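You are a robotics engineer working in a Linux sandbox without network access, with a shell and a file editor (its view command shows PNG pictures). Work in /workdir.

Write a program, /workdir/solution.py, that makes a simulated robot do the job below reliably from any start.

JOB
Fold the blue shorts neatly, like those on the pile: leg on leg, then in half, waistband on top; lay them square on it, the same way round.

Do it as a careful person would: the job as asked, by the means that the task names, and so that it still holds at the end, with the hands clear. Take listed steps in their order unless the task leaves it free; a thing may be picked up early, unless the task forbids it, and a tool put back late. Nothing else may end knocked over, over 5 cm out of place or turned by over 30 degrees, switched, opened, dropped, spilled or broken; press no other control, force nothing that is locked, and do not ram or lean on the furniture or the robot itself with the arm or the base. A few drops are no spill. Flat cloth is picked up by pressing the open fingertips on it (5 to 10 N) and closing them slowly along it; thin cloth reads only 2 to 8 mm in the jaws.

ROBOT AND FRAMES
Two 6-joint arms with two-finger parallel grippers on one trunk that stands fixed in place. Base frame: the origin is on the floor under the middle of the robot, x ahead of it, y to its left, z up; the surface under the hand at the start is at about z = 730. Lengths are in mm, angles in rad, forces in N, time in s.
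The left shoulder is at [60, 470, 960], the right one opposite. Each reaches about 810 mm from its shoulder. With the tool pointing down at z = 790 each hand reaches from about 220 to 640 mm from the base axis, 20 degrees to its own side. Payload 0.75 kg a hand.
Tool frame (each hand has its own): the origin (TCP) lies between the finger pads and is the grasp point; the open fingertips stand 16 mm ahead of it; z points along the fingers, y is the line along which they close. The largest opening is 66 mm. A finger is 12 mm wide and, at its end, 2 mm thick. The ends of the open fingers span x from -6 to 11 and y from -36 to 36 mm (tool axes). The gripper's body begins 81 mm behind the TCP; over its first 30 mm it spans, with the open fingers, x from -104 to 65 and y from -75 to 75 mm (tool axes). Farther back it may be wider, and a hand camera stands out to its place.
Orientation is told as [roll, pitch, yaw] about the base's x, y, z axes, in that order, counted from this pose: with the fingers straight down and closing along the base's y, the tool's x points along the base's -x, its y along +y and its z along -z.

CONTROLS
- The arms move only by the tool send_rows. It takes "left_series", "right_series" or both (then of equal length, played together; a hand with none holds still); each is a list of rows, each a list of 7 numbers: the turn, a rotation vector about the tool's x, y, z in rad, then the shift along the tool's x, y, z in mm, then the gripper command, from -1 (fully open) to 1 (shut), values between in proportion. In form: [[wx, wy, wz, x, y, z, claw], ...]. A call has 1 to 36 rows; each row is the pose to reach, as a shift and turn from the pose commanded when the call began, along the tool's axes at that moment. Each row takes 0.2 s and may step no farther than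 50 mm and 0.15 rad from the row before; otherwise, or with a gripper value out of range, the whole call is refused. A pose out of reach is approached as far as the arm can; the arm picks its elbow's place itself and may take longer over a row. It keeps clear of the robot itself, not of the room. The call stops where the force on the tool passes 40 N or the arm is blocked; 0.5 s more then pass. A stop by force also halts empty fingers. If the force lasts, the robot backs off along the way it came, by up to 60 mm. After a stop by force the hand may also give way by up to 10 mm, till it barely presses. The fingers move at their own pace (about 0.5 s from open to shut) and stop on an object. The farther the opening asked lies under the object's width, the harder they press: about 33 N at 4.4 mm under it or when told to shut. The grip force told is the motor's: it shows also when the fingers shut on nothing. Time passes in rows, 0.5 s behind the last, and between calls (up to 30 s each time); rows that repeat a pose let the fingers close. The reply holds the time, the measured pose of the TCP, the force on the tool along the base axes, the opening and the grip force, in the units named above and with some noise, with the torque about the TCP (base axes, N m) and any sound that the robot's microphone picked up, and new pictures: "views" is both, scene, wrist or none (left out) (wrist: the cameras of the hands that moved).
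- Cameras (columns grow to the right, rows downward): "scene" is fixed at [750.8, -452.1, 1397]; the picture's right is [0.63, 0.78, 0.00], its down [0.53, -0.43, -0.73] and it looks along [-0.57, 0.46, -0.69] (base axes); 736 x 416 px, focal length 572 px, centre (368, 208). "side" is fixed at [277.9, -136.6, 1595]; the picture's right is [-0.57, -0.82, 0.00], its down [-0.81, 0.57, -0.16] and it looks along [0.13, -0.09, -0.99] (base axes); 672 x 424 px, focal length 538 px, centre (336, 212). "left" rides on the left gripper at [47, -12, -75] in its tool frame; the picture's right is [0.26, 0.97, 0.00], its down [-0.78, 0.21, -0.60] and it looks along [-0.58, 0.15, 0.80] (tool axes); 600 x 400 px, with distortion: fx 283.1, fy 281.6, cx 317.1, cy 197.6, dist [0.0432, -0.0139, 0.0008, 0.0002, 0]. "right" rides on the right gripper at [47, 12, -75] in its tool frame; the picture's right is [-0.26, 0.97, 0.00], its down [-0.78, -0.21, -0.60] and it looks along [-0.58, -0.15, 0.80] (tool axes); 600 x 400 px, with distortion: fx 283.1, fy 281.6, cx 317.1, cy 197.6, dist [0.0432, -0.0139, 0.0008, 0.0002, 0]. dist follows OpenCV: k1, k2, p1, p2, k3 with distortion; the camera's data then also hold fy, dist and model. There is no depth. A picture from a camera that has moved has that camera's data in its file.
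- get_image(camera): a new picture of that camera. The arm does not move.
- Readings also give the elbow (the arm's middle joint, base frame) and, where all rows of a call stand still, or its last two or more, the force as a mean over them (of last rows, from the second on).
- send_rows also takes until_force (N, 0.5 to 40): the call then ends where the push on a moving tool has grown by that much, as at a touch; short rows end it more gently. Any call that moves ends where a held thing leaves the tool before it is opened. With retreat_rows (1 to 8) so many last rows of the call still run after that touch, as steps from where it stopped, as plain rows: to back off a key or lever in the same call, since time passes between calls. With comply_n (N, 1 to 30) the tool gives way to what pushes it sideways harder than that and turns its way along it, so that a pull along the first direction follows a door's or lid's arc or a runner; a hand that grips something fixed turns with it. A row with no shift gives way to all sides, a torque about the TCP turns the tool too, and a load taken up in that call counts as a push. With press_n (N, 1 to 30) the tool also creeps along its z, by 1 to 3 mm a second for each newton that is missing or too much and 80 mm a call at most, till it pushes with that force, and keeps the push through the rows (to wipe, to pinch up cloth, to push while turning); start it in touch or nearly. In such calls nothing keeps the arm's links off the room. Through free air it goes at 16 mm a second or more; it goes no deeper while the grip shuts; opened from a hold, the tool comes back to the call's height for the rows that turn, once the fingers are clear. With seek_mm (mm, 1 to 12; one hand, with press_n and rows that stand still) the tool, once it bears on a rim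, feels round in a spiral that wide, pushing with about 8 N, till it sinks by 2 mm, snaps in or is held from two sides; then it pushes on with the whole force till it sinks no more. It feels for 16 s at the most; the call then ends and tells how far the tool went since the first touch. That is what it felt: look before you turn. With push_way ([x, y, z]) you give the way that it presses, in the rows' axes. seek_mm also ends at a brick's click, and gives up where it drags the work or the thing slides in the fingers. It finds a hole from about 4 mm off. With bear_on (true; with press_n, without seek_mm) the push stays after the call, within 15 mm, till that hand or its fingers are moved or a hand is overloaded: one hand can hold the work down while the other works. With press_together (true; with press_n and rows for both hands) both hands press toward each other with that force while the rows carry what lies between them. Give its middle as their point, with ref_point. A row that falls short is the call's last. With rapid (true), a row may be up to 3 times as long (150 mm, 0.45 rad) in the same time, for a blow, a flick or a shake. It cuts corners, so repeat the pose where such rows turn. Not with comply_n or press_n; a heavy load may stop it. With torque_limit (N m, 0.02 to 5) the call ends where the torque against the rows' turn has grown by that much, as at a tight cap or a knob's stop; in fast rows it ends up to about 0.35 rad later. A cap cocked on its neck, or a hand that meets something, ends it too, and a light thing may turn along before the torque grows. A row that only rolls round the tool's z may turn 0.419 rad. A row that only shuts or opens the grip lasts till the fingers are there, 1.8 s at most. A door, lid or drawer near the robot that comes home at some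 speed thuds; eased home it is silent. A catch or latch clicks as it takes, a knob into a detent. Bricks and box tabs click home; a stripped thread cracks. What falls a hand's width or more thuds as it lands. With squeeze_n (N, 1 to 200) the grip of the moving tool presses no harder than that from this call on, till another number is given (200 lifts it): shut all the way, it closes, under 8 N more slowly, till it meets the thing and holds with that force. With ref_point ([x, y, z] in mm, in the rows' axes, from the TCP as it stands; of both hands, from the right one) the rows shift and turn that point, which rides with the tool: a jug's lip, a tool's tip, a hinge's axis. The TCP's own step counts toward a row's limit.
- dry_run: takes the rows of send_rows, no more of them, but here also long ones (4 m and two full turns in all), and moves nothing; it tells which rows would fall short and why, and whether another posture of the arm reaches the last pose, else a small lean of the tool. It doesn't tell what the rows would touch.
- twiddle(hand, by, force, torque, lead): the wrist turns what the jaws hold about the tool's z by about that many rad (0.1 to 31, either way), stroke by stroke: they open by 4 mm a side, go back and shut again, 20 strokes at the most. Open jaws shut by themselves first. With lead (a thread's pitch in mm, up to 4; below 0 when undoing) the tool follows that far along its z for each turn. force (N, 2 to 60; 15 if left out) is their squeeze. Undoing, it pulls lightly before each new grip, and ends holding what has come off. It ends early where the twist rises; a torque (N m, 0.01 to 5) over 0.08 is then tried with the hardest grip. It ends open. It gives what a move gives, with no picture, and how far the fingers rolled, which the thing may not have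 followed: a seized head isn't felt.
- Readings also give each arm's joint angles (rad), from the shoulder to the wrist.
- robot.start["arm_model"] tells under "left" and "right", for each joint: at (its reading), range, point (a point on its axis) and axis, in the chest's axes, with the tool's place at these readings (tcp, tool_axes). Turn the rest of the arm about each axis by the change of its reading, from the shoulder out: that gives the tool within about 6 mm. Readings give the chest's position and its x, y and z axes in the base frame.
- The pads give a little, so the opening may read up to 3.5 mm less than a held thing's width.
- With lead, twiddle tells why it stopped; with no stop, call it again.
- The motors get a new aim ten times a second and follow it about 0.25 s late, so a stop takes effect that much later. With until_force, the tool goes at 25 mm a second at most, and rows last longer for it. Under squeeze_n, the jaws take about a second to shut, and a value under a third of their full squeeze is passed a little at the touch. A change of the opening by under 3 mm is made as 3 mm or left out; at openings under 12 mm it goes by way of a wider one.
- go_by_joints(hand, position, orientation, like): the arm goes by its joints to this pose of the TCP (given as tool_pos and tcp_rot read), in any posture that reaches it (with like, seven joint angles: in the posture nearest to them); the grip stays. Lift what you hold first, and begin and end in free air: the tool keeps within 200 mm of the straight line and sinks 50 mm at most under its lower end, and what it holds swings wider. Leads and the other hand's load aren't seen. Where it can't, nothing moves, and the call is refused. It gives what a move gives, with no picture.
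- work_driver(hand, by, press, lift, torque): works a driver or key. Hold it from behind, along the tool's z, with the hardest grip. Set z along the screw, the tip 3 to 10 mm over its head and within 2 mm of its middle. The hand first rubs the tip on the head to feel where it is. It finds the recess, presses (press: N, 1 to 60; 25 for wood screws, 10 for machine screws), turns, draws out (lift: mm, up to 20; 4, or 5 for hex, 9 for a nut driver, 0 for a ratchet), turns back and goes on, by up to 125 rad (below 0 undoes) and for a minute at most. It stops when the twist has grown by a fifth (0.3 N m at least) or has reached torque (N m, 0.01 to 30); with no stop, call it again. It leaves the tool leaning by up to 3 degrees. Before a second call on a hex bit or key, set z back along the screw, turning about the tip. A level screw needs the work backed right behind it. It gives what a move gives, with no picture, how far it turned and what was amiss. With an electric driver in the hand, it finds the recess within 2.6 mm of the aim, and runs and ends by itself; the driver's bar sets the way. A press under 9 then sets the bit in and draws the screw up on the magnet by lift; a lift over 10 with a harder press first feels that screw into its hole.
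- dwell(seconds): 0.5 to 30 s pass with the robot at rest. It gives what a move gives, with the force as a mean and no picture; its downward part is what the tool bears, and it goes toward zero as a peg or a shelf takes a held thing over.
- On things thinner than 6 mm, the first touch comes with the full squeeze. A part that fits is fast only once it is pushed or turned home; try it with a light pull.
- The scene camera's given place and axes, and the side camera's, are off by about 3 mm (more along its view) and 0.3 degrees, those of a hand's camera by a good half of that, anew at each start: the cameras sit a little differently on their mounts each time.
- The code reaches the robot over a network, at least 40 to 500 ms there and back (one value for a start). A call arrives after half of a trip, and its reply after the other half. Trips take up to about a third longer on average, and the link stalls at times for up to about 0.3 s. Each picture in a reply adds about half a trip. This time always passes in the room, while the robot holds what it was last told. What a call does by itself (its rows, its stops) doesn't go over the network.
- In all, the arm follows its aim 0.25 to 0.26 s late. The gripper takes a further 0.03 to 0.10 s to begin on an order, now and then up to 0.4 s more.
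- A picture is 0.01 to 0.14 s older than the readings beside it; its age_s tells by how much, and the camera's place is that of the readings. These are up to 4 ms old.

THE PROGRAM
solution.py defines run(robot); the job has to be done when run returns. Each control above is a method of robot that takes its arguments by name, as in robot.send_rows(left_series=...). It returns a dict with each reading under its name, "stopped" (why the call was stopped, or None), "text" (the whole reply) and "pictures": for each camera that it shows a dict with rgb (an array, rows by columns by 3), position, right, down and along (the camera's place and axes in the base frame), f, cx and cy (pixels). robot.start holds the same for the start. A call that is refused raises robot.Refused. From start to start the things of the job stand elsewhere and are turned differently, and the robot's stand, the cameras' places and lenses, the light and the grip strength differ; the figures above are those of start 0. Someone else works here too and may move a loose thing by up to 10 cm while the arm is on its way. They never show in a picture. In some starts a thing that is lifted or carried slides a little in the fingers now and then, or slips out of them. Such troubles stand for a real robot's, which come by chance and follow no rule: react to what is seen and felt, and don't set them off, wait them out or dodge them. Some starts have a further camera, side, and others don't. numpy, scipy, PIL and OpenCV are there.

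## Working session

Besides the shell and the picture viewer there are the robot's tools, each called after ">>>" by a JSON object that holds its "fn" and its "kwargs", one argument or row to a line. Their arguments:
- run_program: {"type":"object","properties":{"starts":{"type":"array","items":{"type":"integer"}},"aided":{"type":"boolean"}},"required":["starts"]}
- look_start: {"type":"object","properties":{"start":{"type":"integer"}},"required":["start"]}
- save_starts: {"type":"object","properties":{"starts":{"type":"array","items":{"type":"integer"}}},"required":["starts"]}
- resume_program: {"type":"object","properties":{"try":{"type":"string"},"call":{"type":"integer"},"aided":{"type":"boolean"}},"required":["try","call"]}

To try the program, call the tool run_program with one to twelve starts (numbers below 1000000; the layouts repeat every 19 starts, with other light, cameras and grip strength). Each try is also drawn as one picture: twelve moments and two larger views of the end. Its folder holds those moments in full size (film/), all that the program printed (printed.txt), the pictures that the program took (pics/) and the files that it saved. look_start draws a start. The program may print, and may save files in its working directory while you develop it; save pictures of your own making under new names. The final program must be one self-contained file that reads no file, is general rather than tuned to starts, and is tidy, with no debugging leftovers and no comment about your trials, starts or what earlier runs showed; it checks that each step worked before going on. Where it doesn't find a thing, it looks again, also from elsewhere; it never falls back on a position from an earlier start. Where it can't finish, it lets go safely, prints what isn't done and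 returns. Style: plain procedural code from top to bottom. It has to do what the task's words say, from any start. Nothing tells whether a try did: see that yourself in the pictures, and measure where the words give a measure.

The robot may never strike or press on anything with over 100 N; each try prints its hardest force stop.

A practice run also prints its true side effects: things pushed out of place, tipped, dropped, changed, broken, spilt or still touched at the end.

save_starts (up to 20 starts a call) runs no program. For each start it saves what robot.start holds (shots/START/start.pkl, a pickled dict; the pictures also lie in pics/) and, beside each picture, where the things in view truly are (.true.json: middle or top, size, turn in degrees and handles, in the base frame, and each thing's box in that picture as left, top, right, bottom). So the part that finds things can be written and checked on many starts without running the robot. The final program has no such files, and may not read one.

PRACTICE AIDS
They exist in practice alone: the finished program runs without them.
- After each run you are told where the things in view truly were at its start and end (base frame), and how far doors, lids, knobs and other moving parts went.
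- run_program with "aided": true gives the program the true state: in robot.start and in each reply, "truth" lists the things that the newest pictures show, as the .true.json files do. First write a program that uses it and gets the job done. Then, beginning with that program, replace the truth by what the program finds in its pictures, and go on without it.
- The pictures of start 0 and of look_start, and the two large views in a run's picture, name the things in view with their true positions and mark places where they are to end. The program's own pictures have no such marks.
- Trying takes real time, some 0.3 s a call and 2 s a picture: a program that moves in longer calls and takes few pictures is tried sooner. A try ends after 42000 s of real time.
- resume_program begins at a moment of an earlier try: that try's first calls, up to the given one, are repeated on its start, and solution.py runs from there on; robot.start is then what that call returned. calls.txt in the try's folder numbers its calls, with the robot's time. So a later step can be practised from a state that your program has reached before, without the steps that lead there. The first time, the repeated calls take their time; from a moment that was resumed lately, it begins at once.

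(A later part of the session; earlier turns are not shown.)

>>> {"fn": "run_program", "kwargs": {
  "starts": [191,203,206,199,202,197,200,190,192,195,201,207],
  "aided": true
}}

```text
start 191: the program ran to its end; ended at 193 s after 96 calls; force stops 0; side effects: none; picture: runs/035_start191/film.png
truly, at the start (base frame, mm): blue shorts middle [420.0, 82.0, 733.0], its own corners (two of the hem, then the upper outer ends) [[181.0, 398.0, 737.0], [183.0, -236.0, 736.0], [662.0, -115.0, 737.0], [660.0, 277.0, 741.0]], the middle of its top edge [662.0, 83.0, 732.0], 100% lying open; folded red shorts middle [361.0, -463.0, 754.0], turned -93.0 degrees; folded grey shorts middle [353.0, -461.0, 738.0], turned -95.0 degrees
truly, at the end (base frame, mm): blue shorts middle [346.0, -452.0, 771.0], its own corners (two of the hem, then the upper outer ends) [[382.0, -632.0, 762.0], [408.0, -627.0, 762.0], [490.0, -527.0, 764.0], [490.0, -526.0, 783.0]], the middle of its top edge [514.0, -338.0, 778.0], 31% lying open; folded red shorts middle [355.0, -466.0, 754.0], turned -94.0 degrees; folded grey shorts middle [345.0, -469.0, 738.0], turned -95.0 degrees; short hedge middle [357.0, 590.0, 746.0], turned -93.0 degrees; short hedge middle [305.0, 595.0, 746.0], turned -92.0 degrees; short hedge middle [409.0, 600.0, 746.0], turned -88.0 degrees; short hedge middle [461.0, 592.0, 746.0], turned -88.0 degrees; short hedge middle [513.0, 602.0, 746.0], turned -91.0 degrees

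start 203: the program ran to its end; ended at 212 s after 111 calls; force stops 0; side effects: none; picture: runs/035_start203/film.png
truly, at the start (base frame, mm): blue shorts middle [428.0, -110.0, 733.0], its own corners (two of the hem, then the upper outer ends) [[190.0, 207.0, 736.0], [190.0, -427.0, 736.0], [670.0, -308.0, 737.0], [669.0, 85.0, 740.0]], the middle of its top edge [670.0, -110.0, 732.0], 100% lying open; short hedge middle [407.0, 440.0, 746.0], turned -93.0 degrees; short hedge middle [355.0, 445.0, 746.0], turned -92.0 degrees; short hedge middle [459.0, 450.0, 746.0], turned -88.0 degrees; short hedge middle [511.0, 442.0, 746.0], turned -88.0 degrees
truly, at the end (base frame, mm): blue shorts middle [487.0, 137.0, 736.0], its own corners (two of the hem, then the upper outer ends) [[294.0, -56.0, 742.0], [273.0, -57.0, 732.0], [711.0, 90.0, 735.0], [720.0, 98.0, 750.0]], the middle of its top edge [714.0, 281.0, 735.0], 48% lying open; short hedge middle [355.0, 445.0, 746.0], turned -92.0 degrees; short hedge middle [407.0, 440.0, 746.0], turned -93.0 degrees; short hedge middle [459.0, 450.0, 746.0], turned -88.0 degrees; folded red shorts middle [399.0, -641.0, 754.0], turned -98.0 degrees; short hedge middle [511.0, 442.0, 746.0], turned -88.0 degrees; folded grey shorts middle [394.0, -633.0, 738.0], turned -101.0 degrees; short hedge middle [563.0, 452.0, 746.0], turned -91.0 degrees; short hedge middle [615.0, 445.0, 746.0], turned -88.0 degrees
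A pinch was cut short: a move ended early (out of reach)
The shorts don't lie neatly folded on the pile: the halved shorts couldn't be lifted

start 206: the program ran to its end; ended at 210 s after 104 calls; force stops 0; side effects: none; picture: runs/035_start206/film.png
truly, at the start (base frame, mm): blue shorts middle [428.0, -110.0, 733.0], its own corners (two of the hem, then the upper outer ends) [[190.0, 207.0, 736.0], [190.0, -427.0, 736.0], [670.0, -308.0, 737.0], [669.0, 85.0, 740.0]], the middle of its top edge [670.0, -110.0, 732.0], 100% lying open; folded red shorts middle [431.0, -660.0, 754.0], turned -87.0 degrees; folded grey shorts middle [423.0, -661.0, 738.0], turned -90.0 degrees
truly, at the end (base frame, mm): blue shorts middle [420.0, -581.0, 774.0], its own corners (two of the hem, then the upper outer ends) [[445.0, -800.0, 769.0], [436.0, -449.0, 732.0], [567.0, -596.0, 732.0], [534.0, -694.0, 778.0]], the middle of its top edge [541.0, -500.0, 781.0], 33% lying open; short hedge middle [355.0, 445.0, 746.0], turned -92.0 degrees; short hedge middle [407.0, 440.0, 746.0], turned -93.0 degrees; short hedge middle [459.0, 450.0, 746.0], turned -88.0 degrees; folded red shorts middle [400.0, -666.0, 754.0], turned -93.0 degrees; short hedge middle [511.0, 442.0, 746.0], turned -88.0 degrees; folded grey shorts middle [393.0, -667.0, 738.0], turned -93.0 degrees; short hedge middle [563.0, 452.0, 746.0], turned -91.0 degrees; short hedge middle [615.0, 445.0, 746.0], turned -88.0 degrees
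A pinch was cut short: the edge to be pinched isn't under the right hand
The shorts don't lie neatly folded on the pile: their left edge is 38 mm off the pile's

start 199: the program ran to its end; ended at 213 s after 105 calls; force stops 0; side effects: none; picture: runs/035_start199/film.png
truly, at the start (base frame, mm): blue shorts middle [428.0, 40.0, 733.0], its own corners (two of the hem, then the upper outer ends) [[190.0, 357.0, 736.0], [190.0, -277.0, 736.0], [670.0, -158.0, 737.0], [669.0, 235.0, 740.0]], the middle of its top edge [670.0, 40.0, 732.0], 100% lying open; short hedge middle [407.0, 590.0, 746.0], turned -93.0 degrees; short hedge middle [355.0, 595.0, 746.0], turned -92.0 degrees; short hedge middle [459.0, 600.0, 746.0], turned -88.0 degrees; short hedge middle [511.0, 592.0, 746.0], turned -88.0 degrees; folded red shorts middle [406.0, -462.0, 754.0], turned -87.0 degrees; folded grey shorts middle [399.0, -463.0, 738.0], turned -90.0 degrees; short hedge middle [563.0, 602.0, 746.0], turned -91.0 degrees
truly, at the end (base frame, mm): blue shorts middle [385.0, -443.0, 771.0], its own corners (two of the hem, then the upper outer ends) [[453.0, -613.0, 764.0], [470.0, -601.0, 767.0], [541.0, -488.0, 764.0], [538.0, -500.0, 780.0]], the middle of its top edge [536.0, -307.0, 780.0], 31% lying open; folded red shorts middle [404.0, -464.0, 754.0], turned -87.0 degrees; folded grey shorts middle [396.0, -471.0, 738.0], turned -89.0 degrees; short hedge middle [355.0, 595.0, 746.0], turned -92.0 degrees; short hedge middle [407.0, 590.0, 746.0], turned -93.0 degrees

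start 202: the program ran to its end; ended at 234 s after 118 calls; force stops 0; side effects: none; picture: runs/035_start202/film.png
truly, at the start (base frame, mm): blue shorts middle [478.0, -60.0, 733.0], its own corners (two of the hem, then the upper outer ends) [[240.0, 257.0, 736.0], [240.0, -377.0, 736.0], [720.0, -258.0, 737.0], [719.0, 135.0, 740.0]], the middle of its top edge [720.0, -60.0, 732.0], 100% lying open; folded red shorts middle [453.0, -583.0, 754.0], turned -91.0 degrees
truly, at the end (base frame, mm): blue shorts middle [438.0, -560.0, 771.0], its own corners (two of the hem, then the upper outer ends) [[502.0, -725.0, 764.0], [537.0, -705.0, 770.0], [590.0, -620.0, 764.0], [595.0, -604.0, 780.0]], the middle of its top edge [584.0, -424.0, 765.0], 31% lying open; folded red shorts middle [449.0, -584.0, 754.0], turned -88.0 degrees; short hedge middle [405.0, 495.0, 746.0], turned -92.0 degrees; short hedge middle [457.0, 490.0, 746.0], turned -93.0 degrees; folded grey shorts middle [441.0, -591.0, 738.0], turned -89.0 degrees; short hedge middle [509.0, 500.0, 746.0], turned -88.0 degrees; short hedge middle [561.0, 492.0, 746.0], turned -88.0 degrees

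start 197: the program ran to its end; ended at 230 s after 99 calls; force stops 0; side effects: none; picture: runs/035_start197/film.png
truly, at the start (base frame, mm): blue shorts middle [428.0, -60.0, 733.0], its own corners (two of the hem, then the upper outer ends) [[190.0, 257.0, 736.0], [190.0, -377.0, 736.0], [670.0, -258.0, 737.0], [669.0, 135.0, 740.0]], the middle of its top edge [670.0, -60.0, 732.0], 100% lying open; folded red shorts middle [412.0, -569.0, 754.0], turned -100.0 degrees; folded grey shorts middle [408.0, -561.0, 738.0], turned -102.0 degrees
truly, at the end (base frame, mm): blue shorts middle [401.0, -555.0, 772.0], its own corners (two of the hem, then the upper outer ends) [[436.0, -729.0, 763.0], [447.0, -742.0, 770.0], [538.0, -640.0, 764.0], [537.0, -631.0, 780.0]], the middle of its top edge [567.0, -452.0, 766.0], 31% lying open; folded red shorts middle [408.0, -570.0, 754.0], turned -98.0 degrees; folded grey shorts middle [402.0, -568.0, 738.0], turned -101.0 degrees

start 200: the program ran to its end; ended at 188 s after 97 calls; force stops 0; side effects: none; picture: runs/035_start200/film.png
truly, at the start (base frame, mm): blue shorts middle [428.0, 40.0, 733.0], its own corners (two of the hem, then the upper outer ends) [[190.0, 357.0, 736.0], [190.0, -277.0, 736.0], [670.0, -158.0, 737.0], [669.0, 235.0, 740.0]], the middle of its top edge [670.0, 40.0, 732.0], 100% lying open
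truly, at the end (base frame, mm): blue shorts middle [363.0, -466.0, 772.0], its own corners (two of the hem, then the upper outer ends) [[436.0, -635.0, 766.0], [478.0, -610.0, 758.0], [518.0, -505.0, 765.0], [520.0, -507.0, 782.0]], the middle of its top edge [499.0, -316.0, 775.0], 31% lying open; folded red shorts middle [381.0, -490.0, 754.0], turned -84.0 degrees; folded grey shorts middle [374.0, -493.0, 738.0], turned -85.0 degrees; short hedge middle [355.0, 595.0, 746.0], turned -92.0 degrees; short hedge middle [407.0, 590.0, 746.0], turned -93.0 degrees; short hedge middle [459.0, 600.0, 746.0], turned -88.0 degrees; short hedge middle [511.0, 592.0, 746.0], turned -88.0 degrees

start 190: the program ran to its end; ended at 255 s after 115 calls; force stops 0; side effects: wash pile was pushed out of place; picture: runs/035_start190/film.png
truly, at the start (base frame, mm): blue shorts middle [478.0, -110.0, 733.0], its own corners (two of the hem, then the upper outer ends) [[240.0, 207.0, 736.0], [240.0, -427.0, 736.0], [720.0, -308.0, 737.0], [719.0, 85.0, 740.0]], the middle of its top edge [720.0, -110.0, 732.0], 100% lying open; short hedge middle [457.0, 440.0, 746.0], turned -93.0 degrees; short hedge middle [405.0, 445.0, 746.0], turned -92.0 degrees; folded red shorts middle [492.0, -614.0, 754.0], turned -86.0 degrees; folded grey shorts middle [485.0, -614.0, 738.0], turned -89.0 degrees; short hedge middle [509.0, 450.0, 746.0], turned -88.0 degrees; short hedge middle [561.0, 442.0, 746.0], turned -88.0 degrees
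truly, at the end (base frame, mm): blue shorts middle [472.0, 166.0, 736.0], its own corners (two of the hem, then the upper outer ends) [[258.0, -12.0, 745.0], [250.0, -12.0, 732.0], [699.0, 108.0, 734.0], [704.0, 112.0, 749.0]], the middle of its top edge [703.0, 300.0, 738.0], 47% lying open; short hedge middle [405.0, 445.0, 746.0], turned -92.0 degrees; short hedge middle [457.0, 440.0, 746.0], turned -93.0 degrees; short hedge middle [509.0, 450.0, 746.0], turned -88.0 degrees; folded red shorts middle [497.0, -615.0, 754.0], turned -87.0 degrees; short hedge middle [561.0, 442.0, 746.0], turned -88.0 degrees; folded grey shorts middle [482.0, -519.0, 738.0], turned -79.0 degrees; short hedge middle [613.0, 452.0, 746.0], turned -91.0 degrees
A pinch was cut short: a move ended early (out of reach)
The shorts don't lie neatly folded on the pile: a move ended early (row 1 steps farther than a row can; nothing moved)
The hands couldn't be taken aside: a move ended early (row 1 steps farther than a row can; nothing moved)

start 192: the program ran to its end; ended at 259 s after 101 calls; force stops 0; side effects: none; picture: runs/035_start192/film.png
truly, at the start (base frame, mm): blue shorts middle [428.0, -110.0, 733.0], its own corners (two of the hem, then the upper outer ends) [[190.0, 207.0, 736.0], [190.0, -427.0, 736.0], [670.0, -308.0, 737.0], [669.0, 85.0, 740.0]], the middle of its top edge [670.0, -110.0, 732.0], 100% lying open
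truly, at the end (base frame, mm): blue shorts middle [364.0, -646.0, 772.0], its own corners (two of the hem, then the upper outer ends) [[411.0, -818.0, 764.0], [445.0, -817.0, 757.0], [504.0, -719.0, 765.0], [503.0, -712.0, 790.0]], the middle of its top edge [520.0, -526.0, 773.0], 31% lying open; short hedge middle [355.0, 445.0, 746.0], turned -92.0 degrees; short hedge middle [407.0, 440.0, 746.0], turned -93.0 degrees; folded red shorts middle [375.0, -665.0, 754.0], turned -91.0 degrees; short hedge middle [459.0, 450.0, 746.0], turned -88.0 degrees; folded grey shorts middle [365.0, -641.0, 738.0], turned -92.0 degrees; short hedge middle [511.0, 442.0, 746.0], turned -88.0 degrees; short hedge middle [563.0, 452.0, 746.0], turned -91.0 degrees; short hedge middle [615.0, 445.0, 746.0], turned -88.0 degrees

start 195: the program ran to its end; ended at 226 s after 94 calls; force stops 0; side effects: none; picture: runs/035_start195/film.png
truly, at the start (base frame, mm): blue shorts middle [446.0, 57.0, 733.0], its own corners (two of the hem, then the upper outer ends) [[210.0, 375.0, 737.0], [207.0, -259.0, 736.0], [686.0, -143.0, 737.0], [688.0, 250.0, 741.0]], the middle of its top edge [688.0, 56.0, 732.0], 100% lying open; folded red shorts middle [383.0, -555.0, 754.0], turned -91.0 degrees
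truly, at the end (base frame, mm): blue shorts middle [378.0, -540.0, 771.0], its own corners (two of the hem, then the upper outer ends) [[427.0, -724.0, 756.0], [458.0, -711.0, 747.0], [520.0, -598.0, 764.0], [526.0, -589.0, 784.0]], the middle of its top edge [520.0, -402.0, 770.0], 31% lying open; folded red shorts middle [380.0, -556.0, 754.0], turned -90.0 degrees; folded grey shorts middle [371.0, -565.0, 738.0], turned -92.0 degrees; short hedge middle [355.0, 545.0, 746.0], turned -92.0 degrees; short hedge middle [407.0, 540.0, 746.0], turned -93.0 degrees; short hedge middle [459.0, 550.0, 746.0], turned -88.0 degrees; short hedge middle [511.0, 542.0, 746.0], turned -88.0 degrees; short hedge middle [563.0, 552.0, 746.0], turned -91.0 degrees

start 201: the program ran to its end; ended at 224 s after 96 calls; force stops 0; side effects: none; picture: runs/035_start201/film.png
truly, at the start (base frame, mm): blue shorts middle [428.0, -10.0, 733.0], its own corners (two of the hem, then the upper outer ends) [[190.0, 307.0, 736.0], [190.0, -327.0, 736.0], [670.0, -208.0, 737.0], [669.0, 185.0, 740.0]], the middle of its top edge [670.0, -10.0, 732.0], 100% lying open; folded red shorts middle [435.0, -518.0, 754.0], turned -83.0 degrees; folded grey shorts middle [428.0, -516.0, 738.0], turned -86.0 degrees
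truly, at the end (base frame, mm): blue shorts middle [428.0, -504.0, 771.0], its own corners (two of the hem, then the upper outer ends) [[513.0, -667.0, 762.0], [533.0, -661.0, 769.0], [583.0, -556.0, 763.0], [573.0, -548.0, 782.0]], the middle of its top edge [562.0, -365.0, 768.0], 31% lying open; folded red shorts middle [433.0, -519.0, 754.0], turned -83.0 degrees; short hedge middle [355.0, 545.0, 746.0], turned -92.0 degrees; folded grey shorts middle [426.0, -525.0, 738.0], turned -85.0 degrees; short hedge middle [407.0, 540.0, 746.0], turned -93.0 degrees; short hedge middle [459.0, 550.0, 746.0], turned -88.0 degrees; short hedge middle [511.0, 542.0, 746.0], turned -88.0 degrees; short hedge middle [563.0, 552.0, 746.0], turned -91.0 degrees

start 207: the program ran to its end; ended at 237 s after 116 calls; force stops 0; side effects: none; picture: runs/035_start207/film.png
truly, at the start (base frame, mm): blue shorts middle [428.0, 40.0, 733.0], its own corners (two of the hem, then the upper outer ends) [[190.0, 357.0, 736.0], [190.0, -277.0, 736.0], [670.0, -158.0, 737.0], [669.0, 235.0, 740.0]], the middle of its top edge [670.0, 40.0, 732.0], 100% lying open; short hedge middle [407.0, 590.0, 746.0], turned -93.0 degrees; short hedge middle [355.0, 595.0, 746.0], turned -92.0 degrees
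truly, at the end (base frame, mm): blue shorts middle [369.0, -492.0, 771.0], its own corners (two of the hem, then the upper outer ends) [[419.0, -662.0, 765.0], [449.0, -648.0, 770.0], [511.0, -571.0, 766.0], [522.0, -557.0, 780.0]], the middle of its top edge [534.0, -375.0, 766.0], 31% lying open; folded red shorts middle [382.0, -519.0, 754.0], turned -91.0 degrees; folded grey shorts middle [374.0, -520.0, 738.0], turned -93.0 degrees; short hedge middle [355.0, 595.0, 746.0], turned -92.0 degrees; short hedge middle [407.0, 590.0, 746.0], turned -93.0 degrees; short hedge middle [459.0, 600.0, 746.0], turned -88.0 degrees; short hedge middle [511.0, 592.0, 746.0], turned -88.0 degrees
```

```bash
cd /workdir; wc -l fin/a.py fin/b.py; cat fin/a.py
```

```text
  690 fin/a.py
  359 fin/b.py
 1049 total
"""Folds the blue shorts like those on the pile and lays them square on it.

1. The arms and cameras are calibrated on the outline of the spread shorts.
2. The shorts are slid through a quarter turn, folded leg on leg, and slid back.
3. Only the right hand reaches the pile, so the pile is pushed up beside the shorts.
4. Both hands lift the shorts by the line of the second fold and lay them on the pile, waistband on top.
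5. The pile is pushed back to where it stood.

A pose on the table is (x, y, angle). Outlines and spots on the shorts are (u, n): u runs from the hems towards the waist
(on folded shorts from the cross fold), n to the left of the centre seam. A tool is the matrix of the hand's axes.
"""
import cv2
import numpy as np
from scipy.optimize import least_squares
from scipy.spatial.transform import Rotation

LEFT, RIGHT = "left", "right"
HANDS = (LEFT, RIGHT)
SHOULDER = {LEFT: np.array([60.0, 470.0, 960.0]), RIGHT: np.array([60.0, -470.0, 960.0])}
FINGERS_DOWN = np.diag([-1.0, 1.0, -1.0])
TIP = 16.0                      # fingertips ahead of the TCP
OPEN = 66.0

TABLE = 730.0
PILE_TOP = TABLE + 32
PILE_EDGE = TABLE + 19          # the level at which the pile's outline is seen
PACKET_EDGE = PILE_TOP + 12     # the same for the folded blue shorts on it

SIDE = np.array([(187, 0), (183, 8), (172, 15), (150, 19), (0, 35), (0, 318), (165, 303), (177, 298), (188, 287), (210, 286),
                 (250, 279), (300, 265), (350, 246), (400, 223), (440, 198), (483, 198), (478, 160), (478, 0)], float)
SPREAD = np.vstack([SIDE, SIDE[-2:0:-1] * [1, -1]])
HALVED = SIDE[::-1] * [1, -1]
FOLDED = np.array([(2, -9), (280, -4), (279, -201), (240, -202), (204, -222), (204, -297), (191, -298), (191, -311),
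                   (60, -301), (3, -286)], float)
LENGTH = 480.0                  # from the hems to the waist
CENTRE = np.array([240.0, 0.0])     # of the spread shorts
MIDDLE = np.array([139.0, -158.5])  # of folded shorts

MAP_X, MAP_Y, CELL = (-50.0, 1050.0), (-950.0, 600.0), 5.0
ARM_DOUBT = np.r_[[0.03] * 6, [0.003] * 3, [0.003] * 3, [1.5] * 3]   # joint offsets, joint sag, the camera's turn and shift
MOUNT_DOUBT = np.r_[[0.005] * 3, [3.0] * 3]                          # a fixed camera's turn and shift

# The last reply, each camera's errors and colour cast, and for each hand its plan (where it is meant to be),
# its aim (what it was told) and its trim (the difference).
state = {}


class Failed(Exception):
    """A step could not be done."""


# ---------------------------------------------------------------- geometry

def unit(angle):
    return np.array([np.cos(angle), np.sin(angle)])


def axes(angle):
    return np.array([unit(angle), unit(angle + np.pi / 2)])


def world(pose, spots):
    return pose[:2] + np.asarray(spots, float) @ axes(pose[2])


def local(pose, places):
    return (np.asarray(places, float) - pose[:2]) @ axes(pose[2]).T


def leftward(pose):
    return unit(pose[2] + np.pi / 2)


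def placed(spot, place, angle):
    """The pose that puts a spot of an outline at this place."""
    return np.r_[np.asarray(place, float) - np.asarray(spot, float) @ axes(angle), angle]


def at_height(place, z):
    return np.array([place[0], place[1], z], float)


def distance(place, other):
    return np.linalg.norm(np.subtract(place, other), axis=-1)


def apart(pose, other, spots):
    """How far the spots lie apart at most between two poses."""
    return distance(world(pose, spots), world(other, spots)).max()


def turn(vector):
    return Rotation.from_rotvec(vector).as_matrix()


def turn_vector(matrix):
    return Rotation.from_matrix(matrix).as_rotvec()


def grid(xs, ys):
    return np.stack(np.meshgrid(xs, ys, indexing="ij"), -1)


def outside(outline, spots):
    """The distance of the spots from an outline, negative inside it."""
    edge = np.roll(outline, -1, 0) - outline
    offset = spots[:, None] - outline
    rest = offset - np.clip((offset * edge).sum(2) / (edge * edge).sum(1), 0, 1)[..., None] * edge
    gap = np.hypot(rest[..., 0], rest[..., 1]).min(1)
    with np.errstate(divide="ignore", invalid="ignore"):
        share = offset[..., 1] / edge[:, 1]
        crossed = (share >= 0) & (share < 1) & (offset[..., 0] < share * edge[:, 0])
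    return np.where(crossed.sum(1) % 2, -gap, gap)


# ---------------------------------------------------------------- where the hands truly are

def reading(hand, reply):
    """The fingertips' place and the tool, as the motors tell them."""
    tool = Rotation.from_euler("xyz", reply[hand + "_tcp_rot"]).as_matrix() @ FINGERS_DOWN
    return np.array(reply[hand + "_tool_pos"]) + TIP * tool[:, 2], tool


def error_twists(hand, reply, point):
    """Turn and shift at a point on the hand for each unit of joint offset, joint sag and camera mount error."""
    model = state["model"][hand]
    rotation, shift, joints = np.eye(3), np.zeros(3), []
    for place, axis, was, now in zip(model["point"], model["axis"], model["at"], reply[hand + "_joint angles"]):
        place, axis = rotation @ place + shift, rotation @ axis
        if axis.any():
            joints.append((place + reply["chest position"], axis))
            step = turn(axis * (now - was))
            rotation, shift = step @ rotation, step @ (shift - place) + place
    places, ways = np.array(joints).transpose(1, 0, 2)
    offsets = np.c_[ways, np.cross(ways, point - places)]
    tip, tool = reading(hand, reply)
    weights = [(8, (places[1] + places[2]) / 2), (4, places[2]), (7, (places[2] + places[4]) / 2), (10, tip - 120 * tool[:, 2])]
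    sags = []
    for joint, first in ((1, 0), (2, 2), (4, 3)):
        moment = sum(np.cross(place - places[joint], [0, 0, -weight / 1000]) for weight, place in weights[first:])
        sags.append(offsets[joint] * (moment @ ways[joint]))
    return np.vstack([offsets, sags, np.kron(np.eye(2), tool.T)])


def where(hand):
    """The fingertips' true place and the true tool."""
    tip, tool = reading(hand, state["reply"])
    twist = state["error"][hand][:9] @ error_twists(hand, state["reply"], tip)[:9]
    return tip + twist[3:], turn(twist[:3]) @ tool


def holds(hand, width):
    """Whether the shut fingers have cloth of at least this thickness between them."""
    return state["plan"][hand][2] == 0 and state["reply"][hand + "_grip_width"] >= width


# ---------------------------------------------------------------- pictures

def chroma(rgb):
    """Blueness, greenness and brightness of each pixel."""
    log = np.log(cv2.GaussianBlur(rgb.astype(np.float32), (0, 0), 0.9) + 4)
    return log[..., 2] - log[..., 0], log[..., 1] - (log[..., 0] + log[..., 2]) / 2, np.exp(log.max(2))


def colour_cast(pictures):
    """A camera's cast: the shift that brings its commonest hues onto denim blue, wood and grey."""
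    blueness, greenness, bright = np.hstack([np.array(chroma(picture["rgb"])).reshape(3, -1) for picture in pictures])
    hues, shifts = np.arange(-1.5, 1.5, 0.02), np.arange(-0.45, 0.46, 0.02)
    counts = np.sqrt(np.convolve(np.histogram(blueness[bright > 50], len(hues), (-1.51, 1.49))[0], np.hanning(11), "same"))
    scores = sum(share * np.interp(shifts + hue, hues, counts) for hue, share in ((0.5, 1), (-0.71, 1), (-0.02, 0.5)))
    shift = shifts[scores.argmax()]
    blue = (np.abs(blueness - shift - 0.5) < 0.15) & (bright > 50)
    return shift, np.median(greenness[blue]) + 0.03 if blue.sum() > 500 else 0.0


def near(mask, radius):
    solid = cv2.morphologyEx(mask.astype(np.uint8), cv2.MORPH_OPEN, np.ones((3, 3), np.uint8))
    return cv2.dilate(solid, cv2.getStructuringElement(cv2.MORPH_ELLIPSE, (2 * radius + 1,) * 2)) > 0


def crossings(field, allowed):
    """Sub-pixel places where the field changes its sign."""
    found = []
    for down, right in ((1, 0), (0, 1)):
        here, there = field[:-1, :-1], field[down:field.shape[0] - 1 + down, right:field.shape[1] - 1 + right]
        rows, columns = np.nonzero((here * there < 0) & allowed[:-1, :-1])
        share = here[rows, columns] / (here[rows, columns] - there[rows, columns])
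        found.append(np.c_[columns + share * right, rows + share * down])
    return np.vstack(found)


def make_view(camera, reply):
    """A picture sorted into blue, red and wood, with the sight lines to the edges of the blue and of the red."""
    picture = reply["pictures"][camera]
    blueness, greenness, bright = chroma(picture["rgb"])
    blueness, greenness = blueness - state["cast"][camera][0], greenness - state["cast"][camera][1]
    blue = (blueness > 0.22) & (np.abs(greenness) < 0.13) & (bright > 25)
    wood = (blueness < -0.4) & (greenness > -0.08) & (greenness < 0.2) & (bright > 40)
    red = (blueness < -0.35) & (greenness < -0.19) & (bright > 35)
    lens = np.array([[picture["f"], 0, picture["cx"]], [0, picture.get("fy", picture["f"]), picture["cy"]], [0, 0, 1]], float)
    view = {"camera": camera, "blue": blue, "red": red, "wood": wood, "lens": lens, "lines": {},
            "distortion": np.array(picture.get("dist", np.zeros(5)), float), "origin": np.array(picture["position"], float),
            "axes": np.array([picture["right"], picture["down"], picture["along"]], float)}
    view["twists"] = error_twists(camera, reply, view["origin"]) if camera in HANDS else np.eye(6)
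    edges = {"blue": crossings(blueness + 0.08, near(blue, 4) & near(wood | red, 4)),
             "red": crossings(greenness + 0.17, near(red, 4) & ~near(blue, 4))}
    for colour, pixels in edges.items():
        pixels = pixels[::1 + len(pixels) // 400]
        flat = cv2.undistortPoints(pixels[:, None], lens, view["distortion"])[:, 0] if len(pixels) else pixels
        view["lines"][colour] = np.c_[flat, np.ones(len(flat))]
    return view


def camera_pose(view, error=None):
    twist = (state["error"][view["camera"]] if error is None else error) @ view["twists"]
    return view["origin"] + twist[3:], view["axes"] @ turn(twist[:3]).T


def on_plane(view, lines, z, error=None):
    """Where sight lines meet the level z, and how many millimetres a pixel spans there."""
    origin, frame = camera_pose(view, error)
    ways = lines @ frame
    length = (z - origin[2]) / np.minimum(ways[:, 2], -1e-3)
    return origin[:2] + length[:, None] * ways[:, :2], length * np.linalg.norm(ways, axis=1) / view["lens"][0, 0]


def sample(view, image, places, z):
    """What an image of this view shows at places on the level z; 0 outside the picture."""
    origin, frame = camera_pose(view)
    seen = (places - origin[:2]) @ frame[:, :2].T + (z - origin[2]) * frame[:, 2]
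    flat = seen[..., :2] / np.maximum(seen[..., 2:], 1e-3)
    radius = np.minimum((flat ** 2).sum(-1, keepdims=True), 3)
    bent = flat * (1 + view["distortion"][0] * radius + view["distortion"][1] * radius ** 2)
    pixels = bent * np.diag(view["lens"])[:2] + view["lens"][:2, 2]
    return cv2.remap(image.astype(np.float32), np.clip(pixels, -9, 9999).astype(np.float32), None, cv2.INTER_LINEAR)


def evidence(views, colour, places, z):
    """From 1 where the views show the colour to -1 where they show what lies under it; 0 where nothing is seen."""
    total = 0
    for view in views:
        under = view["wood"] | view["red"] if colour == "blue" else view["wood"]
        total = total + sample(view, view[colour] * 1.0 - under, places, z)
    return np.clip(total, -1, 1)


def edge_points(views, colour, z):
    found = [on_plane(view, view["lines"][colour], z) for view in views]
    return np.vstack([places[span < 3.5] for places, span in found])


# ---------------------------------------------------------------- finding outlines

def search(views, colour, outline, z, angle):
    """The rough pose, turned by about this angle, at which the outline best encloses the colour; None if there is none."""
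    seen = evidence(views, colour, grid(np.arange(*MAP_X, CELL), np.arange(*MAP_Y, CELL)), z).astype(np.float32)
    best_score, best = 0.5, None
    for tried in angle + np.arange(-0.6, 0.61, 0.04):
        corners = outline @ axes(tried)
        low = corners.min(0) - 30
        inner = np.zeros(((corners.max(0) + 30 - low) / CELL).astype(int), np.uint8)
        cv2.fillPoly(inner, [np.round((corners - low)[:, ::-1] / CELL).astype(np.int32)], 1)
        pattern = 2 * inner.astype(np.float32) - cv2.dilate(inner, np.ones((11, 11), np.uint8))
        scores = cv2.matchTemplate(seen, pattern, cv2.TM_CCORR) / inner.sum()
        cell = np.unravel_index(scores.argmax(), scores.shape)
        if scores[cell] > best_score:
            best_score, best = scores[cell], np.r_[[MAP_X[0], MAP_Y[0]] + CELL * np.array(cell) - low, tried]
    return best


def refine(points, outline, pose, gates=(25, 12)):
    """The pose that lays the outline on the edge points near it; None if they are too few."""
    for gate in gates:
        chosen = points[np.abs(outside(outline, local(pose, points))) < gate]
        if len(chosen) < 40:
            return None
        pose = least_squares(lambda p: outside(outline, local(p, chosen)), pose, loss="cauchy", f_scale=gate / 4, x_scale=[1, 1, 0.004]).x
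    return pose


def find(views, colour, outline, z, angle):
    rough = search(views, colour, outline, z, angle)
    return None if rough is None else refine(edge_points(views, colour, z), outline, rough)


def mismatch(views, colour, outline, pose, z):
    """The share of what is seen along the outline that has the wrong colour for this pose."""
    spots = grid(np.arange(-80.0, 570, 10), np.arange(-400.0, 410, 10))
    gap = outside(outline, spots.reshape(-1, 2)).reshape(spots.shape[:2])
    seen = evidence(views, colour, world(pose, spots), z) * np.sign(gap) * (np.abs(gap) > 20) * (np.abs(gap) < 80)
    return (seen > 0.5).sum() / ((np.abs(seen) > 0.5).sum() + 50)


def shift_onto(points, outline, pose, scale, guess=(0, 0)):
    """The shift that lays the outline on the edge points; it stays small in a direction that they leave open."""
    return least_squares(lambda s: np.r_[outside(outline, local(pose, points - s)), 0.2 * s], guess, loss="soft_l1", f_scale=scale).x


def offset_seen(views, hand, outline, pose, spot, z):
    """How far the blue edges round a spot lie from where the pose has them, in this hand's view; None if they aren't seen."""
    points = edge_points([view for view in views if view["camera"] == hand], "blue", z)
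    shift = np.zeros(2)
    for gate in (45, 15, 6):
        spots = local(pose, points - shift)
        chosen = points[(np.abs(outside(outline, spots)) < gate) & (distance(spots, spot) < 55 + gate)]
        if len(chosen) < 15:
            return None
        shift = shift_onto(chosen, outline, pose, gate / 5, shift)
    return shift


def calibrate(views, pose):
    """Fits the errors of all cameras and joints, and the pose of the spread shorts, to the shorts' edges. Also tells the misfit."""
    cameras = sorted({view["camera"] for view in views})
    doubts = [ARM_DOUBT if camera in HANDS else MOUNT_DOUBT for camera in cameras]
< truncated lines 320-393 >
...ool), (true_tip, true_tool) = reading(hand, state["reply"]), where(hand)
    state["aim"][hand] = (tip, tool)
    state["plan"][hand] = (true_tip, true_tool, state["plan"][hand][2])
    state["trim"][hand] = (tip - true_tip, tool @ true_tool.T)


def play(robot, paths, views=None, **options):
    """Runs rows of (fingertip place, tool, opening) for each hand."""
    count = max(len(path) for path in paths.values())
    paths = {hand: path + path[-1:] * (count - len(path)) for hand, path in paths.items()}
    for first in range(0, count, 36):
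        series = {"views": views} if views and first + 36 >= count else {}
        for hand, path in paths.items():
            (first_tip, first_tool), (shift, rotation) = state["aim"][hand], state["trim"][hand]
            rows = series[hand + "_series"] = []
            for row in path[first:first + 36]:
                tip, tool = row[0] + shift, rotation @ row[1]
                step = first_tool.T @ (tip - TIP * tool[:, 2] - first_tip + TIP * first_tool[:, 2])
                rows.append(np.r_[turn_vector(first_tool.T @ tool), step, np.clip(1 - 2 * row[2] / OPEN, -1, 1)].tolist())
                state["aim"][hand], state["plan"][hand] = (tip, tool), row
        try:
            state["reply"] = robot.send_rows(**series, **options)
            trouble = state["reply"]["stopped"] or ("out of reach" if "out of reach" in state["reply"]["text"] else None)
        except robot.Refused as refusal:
            trouble = refusal
        if trouble:
            for hand in paths:
                take_bearings(hand)
            raise Failed(f"a move ended early ({trouble})")


def move(robot, ways, step=45.0, hold=0, **options):
    """Leads the hands together through waypoints of (fingertip place, tool, opening); what one leaves out stays as it is."""
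    paths = {}
    for hand in ways:
        (tip, tool), (shift, rotation) = state["aim"][hand], state["trim"][hand]
        paths[hand] = [(tip - shift, rotation.T @ tool, state["plan"][hand][2])]
    last = {hand: state["plan"][hand] for hand in ways}
    for index in range(max(len(way) for way in ways.values())):
        legs, count = {}, 1
        for hand, way in ways.items():
            start, given = paths[hand][-1], way[min(index, len(way) - 1)]
            goal = last[hand] = (*given, *last[hand][len(given):])
            shift, spin = goal[0] - start[0], turn_vector(goal[1] @ start[1].T)
            legs[hand] = (start, shift, spin, goal[2])
            count = max(count, int(np.ceil(np.linalg.norm(shift) / step)), int(np.ceil(np.linalg.norm(spin) / 0.14)))
        for hand, ((tip, tool, gap), shift, spin, opening) in legs.items():
            for share in np.arange(1, count + 1) / count:
                paths[hand].append((tip + share * shift, turn(share * spin) @ tool, (1 - share) * gap + share * opening))
    play(robot, {hand: path[1:] + path[-1:] * hold for hand, path in paths.items()}, **options)


def carry(robot, ways, **options):
    """Moves through waypoints of (fingertip place, yaw), leaning the tools no more than their reach needs."""
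    move(robot, {hand: [(tip, leaning(hand, tip, yaw)) for tip, yaw in way] for hand, way in ways.items()}, 35, **options)


def miss(hand):
    """The shift and the turn from where the hand truly stands to where it is meant to be."""
    (tip, tool), (goal_tip, goal_tool, _) = where(hand), state["plan"][hand]
    return goal_tip - tip, turn_vector(goal_tool @ tool.T)


def trim(hands):
    """Adds what the soft joints leave the hands short by to their next commands."""
    for hand in hands:
        (shift, rotation), (short, twist) = state["trim"][hand], miss(hand)
        state["trim"][hand] = (shift + np.clip(short * [0.9, 0.9, 0.7], -20, 20), turn(np.clip(twist, -0.07, 0.07)) @ rotation)


def retarget(hand, shift):
    """Shifts the place where the hand is meant to be; settle then takes it there."""
    state["plan"][hand] = (state["plan"][hand][0] + shift, *state["plan"][hand][1:])
    state["trim"][hand] = (state["trim"][hand][0] - shift, state["trim"][hand][1])


def settle(robot, hands, tolerance):
    """Comes down afresh on the same place, with trimmed commands, until the hands truly stand there."""
    for _ in range(3):
        misses = {hand: miss(hand) for hand in hands}
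        hands = [hand for hand, (short, twist) in misses.items()
                 if np.linalg.norm(short * [1, 1, 0.35]) > tolerance or np.linalg.norm(twist) > 0.007 * tolerance]
        if not hands:
            return
        trim(hands)
        plans = {hand: state["plan"][hand] for hand in hands}
        move(robot, {hand: [(tip - back * tool[:, 2],) for back in (40, 40, 20, 0)] for hand, (tip, tool, _) in plans.items()}, hold=1)


def hover(robot, grips, z, **options):
    """Brings the hands over grips of (place, yaw, opening, dip). The finger that dip points to stands that much lower."""
    ways = {}
    for hand, (place, yaw, opening, dip) in grips.items():
        tool = turn(np.cross([0, 0, 1], at_height(dip, 0)) / opening) @ leaning(hand, at_height(place, z), yaw, True)
        tip = at_height(place, z + 23)
        ways[hand] = [(tip - 45 * tool[:, 2], tool, opening), (tip,)]
    move(robot, ways, hold=2, **options)


def pressing(place, tool, z):
    """Where to send fingertips that are to press on the level z: the farther the arm reaches, the more it gives."""
    return at_height(place, z + 6 - 22 * np.hypot(tool[0, 2], tool[1, 2]))


def touch(robot, hands, z):
    """Sets the fingertips on what lies under them, pressing on until each hand feels it."""
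    rises = (6, 0, 0, 0, 0, 0)
    for _ in range(5):
        plans = {hand: state["plan"][hand] for hand in hands}
        paths = {hand: [(pressing(tip, tool, z + up), tool, gap) for up in rises] for hand, (tip, tool, gap) in plans.items()}
        try:
            play(robot, paths, press_n=4)
        except Failed:
            continue
        hands, rises = [hand for hand in hands if state["reply"][hand + "_force"][2] < 5], (0, 0, 0)
        if not hands:
            return


def note_sinking(hands):
    """Brings plan and aim up to date with how far the hands sank while they pressed."""
    for hand in hands:
        tip, tool, opening = state["plan"][hand]
        sunk = at_height((0, 0), pressing(tip, tool, where(hand)[0][2] - 11)[2] - tip[2])
        state["aim"][hand] = (state["aim"][hand][0] + sunk, state["aim"][hand][1])
        state["plan"][hand] = (tip + sunk, tool, opening)


def shut(robot, shifts, force, pace):
    """Shuts the pressed fingertips along the cloth, by pace millimetres a row, while each hand moves by its shift."""
    paths = {hand: [] for hand in shifts}
    for hand, shift in shifts.items():
        tip, tool, opening = state["plan"][hand]
        for row, gap in enumerate([*np.arange(opening - pace, 12, -pace), 0.0]):
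            share = min((opening - gap + pace / 2) / opening, 1)
            nudge = 0.15 * (-1) ** row      # a row without any shift would wait for the fingers
            paths[hand].append((tip + at_height(share * shift + nudge, 0), tool, gap))
    play(robot, paths, press_n=force)
    note_sinking(shifts)


def release(robot, hands, opening, sweeps=None, rises=(3, 8)):
    """Opens the fingers and lifts them off; with sweeps they first brush aside, which lays a pinched edge out again."""
    paths = {hand: [] for hand in hands}
    for hand in hands:
        start, tool, gap = state["plan"][hand]
        for row, up in enumerate((*rises, 25, 55, 85), 1):
            tip = start + at_height(sweeps[hand] * min(row / len(rises), 1) if sweeps else (0, 0), up)
            paths[hand].append((tip, within_reach(hand, tip, tool), max(gap + (opening - gap) * min(row / 3, 1), 14)))
    play(robot, paths)


# ---------------------------------------------------------------- looking

def both(tip, yaw, tilt):
    """A post of (fingertip place, yaw, tilt) for the left hand, and its mirror image for the right."""
    return {LEFT: (tip, yaw, tilt), RIGHT: ((tip[0], -tip[1], tip[2]), -yaw, tilt)}


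ROUND = (both((340, 190, 980), -0.3, 0.0), both((560, 230, 980), -2.0, 0.3), both((430, 250, 1100), -1.2, 0.0),
         both((290, 430, 1100), -0.6, -0.2))
HIGH_ROUND = (both((330, 250, 1130), -0.2, 0.0), both((450, 330, 1100), -1.5, 0.1), both((290, 560, 1100), 0.0, -0.1))
OVER_TURNED = both((440, 280, 1020), -1.0, 0.1)
OVER_CROSSWISE = both((400, 280, 1020), -1.0, 0.1)
OVER_HALVED = {LEFT: ((380, 370, 1020), -0.6, 0.1), RIGHT: ((380, -80, 1020), 0.9, 0.2)}
ASIDE = both((340, 330, 1040), -0.5, 0.0)


def over_pile(pile):
    x, y = world(pile, MIDDLE)
    return {RIGHT: ((max(x - 130, 290), y - 40, 1080), 0.0, 0.0)}


def round_pile(pile):
    (x, y), side = world(pile, MIDDLE), world(pile, (MIDDLE[0], 0))[1]
    return [{RIGHT: ((max(x - 110, 285), y - 50, 1080), 0.0, -0.25), LEFT: ((x, side + 120, 1045), -1.4, 0.22)},
            {RIGHT: ((x + 10, y - 50, 1080), 0.0, 0.0)}]


def go_to(robot, post, **options):
    ways = {}
    for hand, (tip, yaw, tilt) in post.items():
        tip = np.array(tip, float)
        ways[hand] = [(tip, pointing(yaw, tilt, bearing(hand, tip)), OPEN)]
    move(robot, ways, **options)


def shoot(robot, *posts):
    """Takes the open hands to the posts for a picture each, then adds those of the fixed cameras."""
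    shots = []
    for post in posts:
        go_to(robot, post, hold=2, views="wrist")
        shots += [(hand, state["reply"]) for hand in state["reply"]["pictures"]]
    return shots + [(camera, robot.get_image(camera=camera)) for camera in state["cameras"] if camera not in HANDS]


def look(robot, *posts):
    return [make_view(*shot) for shot in shoot(robot, *posts)]


def last_views():
    return [make_view(camera, state["reply"]) for camera in state["reply"]["pictures"]]


def locate(robot, post, colour, outline, z, angle):
    """Finds an outline from a post, or else from all round, and makes sure that the cloth has that shape."""
    for posts in ((post,), HIGH_ROUND):
        views = look(robot, *posts)
        pose = find(views, colour, outline, z, angle)
        if pose is not None and mismatch(views, colour, outline, pose, z) < 0.12:
            return pose
    raise Failed(f"the {colour} shorts don't lie as they should")


def survey(robot):
    """Looks the table over from several sides, calibrates the arms and cameras, and finds the spread shorts and the pile."""
    for posts in (ROUND, HIGH_ROUND + ROUND):
        shots = shoot(robot, *posts)
        state["cast"] = {camera: colour_cast([reply["pictures"][camera] for name, reply in shots if name == camera])
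                         for camera in state["cameras"]}
        views = [make_view(*shot) for shot in shots]
        shorts = search(views, "blue", SPREAD, TABLE + 3, 0.0)
        if shorts is None:
            continue
        state["error"], shorts, misfit = calibrate(views, shorts)
        for hand in HANDS:
            take_bearings(hand)
        pile = find(views, "red", FOLDED, PILE_EDGE, 0.0)
        if misfit < 2 and pile is not None:
            return shorts, pile
    raise Failed("the spread shorts and the pile weren't found")


# ---------------------------------------------------------------- sliding and pinching cloth

def swing(start, end, count):
    """Poses on the way from one pose to another, turning about the one point that stays in place."""
    angle = end[2] - start[2]
    pivot = np.linalg.solve(np.eye(2) - axes(angle).T, end[:2] - start[:2] @ axes(angle))
    return [np.r_[pivot + (start[:2] - pivot) @ axes(angle * share), start[2] + angle * share] for share in np.linspace(0, 1, count)]


def glide(start, end, spot, count):
    """Poses on the way from one pose to another, with one spot going straight."""
    ends = [np.r_[world(pose, spot), pose[2]] for pose in (start, end)]
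    return [placed(spot, (x, y), angle) for x, y, angle in np.linspace(*ends, count)]


def clear_of(pile, outline, pose, gap):
    """The pose, moved to the left as far as is needed to leave a gap to the pile."""
    return pose + [0, max(world(pile, FOLDED)[:, 1].max() + gap - world(pose, outline)[:, 1].min(), 0), 0]


def slide(robot, outline, poses, spots, z, stretch, opening=50.0):
    """Presses both hands on the shorts and slides them through the poses, drawing the cloth between the hands taut.

    It is left undone where the shorts no longer lie at the first pose; the caller looks at the outcome in any case."""
    yaws, spots = {}, dict(spots)
    for hand in HANDS:
        reaches = [distance(world(pose, spots[hand]), SHOULDER[hand][:2]) for pose in poses]
        farthest = poses[np.argmax(reaches)]
        yaws[hand] = bearing(hand, world(farthest, spots[hand])) - farthest[2]
        spots[hand] = spots[hand] - max(max(reaches) - 698, 0) * unit(yaws[hand])
    along = (spots[LEFT] - spots[RIGHT]) / distance(spots[LEFT], spots[RIGHT])
    ways = {hand: [] for hand in HANDS}
    for index, pose in enumerate(poses[1:], 1):
        for hand, sign in ((LEFT, 0.5), (RIGHT, -0.5)):
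            place = world(pose, spots[hand] + sign * stretch * min(index / 3, 1) * along)
            tool = leaning(hand, at_height(place, z), pose[2] + yaws[hand], True)
            ways[hand].append((pressing(place, tool, z), tool))
    try:
        hover(robot, {hand: (world(poses[0], spots[hand]), poses[0][2] + yaws[hand], opening, (0, 0)) for hand in HANDS}, z,
              views="wrist")
        if mismatch(last_views(), "blue", outline, poses[0], z) < 0.15:
            settle(robot, HANDS, 4)
            touch(robot, HANDS, z)
            move(robot, ways, 30, press_n=5)
            note_sinking(HANDS)
    except Failed as why:
        print("A slide was cut short:", why)
    release(robot, HANDS, opening)


def pinch(robot, outline, pose, edges, z, opening, beside, force, pace, follow):
    """Pinches edges given as (spot, side, yaw, dip): one finger lands so far beside the edge, the other on the cloth.

    While the fingers shut, the hand goes inward by the share follow of its opening, so that the outer finger scoops.
    Without follow the edge is a corner, and the hand is aimed at it in both directions."""
    out = {hand: side * leftward(pose) for hand, (_, side, _, _) in edges.items()}
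    hover(robot, {hand: (world(pose, spot) - (opening / 2 - beside) * out[hand], pose[2] + yaw, opening, dip * out[hand])
                  for hand, (spot, _, yaw, dip) in edges.items()}, z, views="wrist")
    views = last_views()
    for hand, (spot, _, _, _) in edges.items():
        offset = offset_seen(views, hand, outline, pose, spot, z)
        if offset is None:
            raise Failed(f"the edge to be pinched isn't under the {hand} hand")
        retarget(hand, at_height(offset @ out[hand] * out[hand] if follow else offset, 0))
    settle(robot, edges, 2.5)
    touch(robot, list(edges), z)
    shut(robot, {hand: -follow * opening * out[hand] for hand in edges}, force, pace)
```

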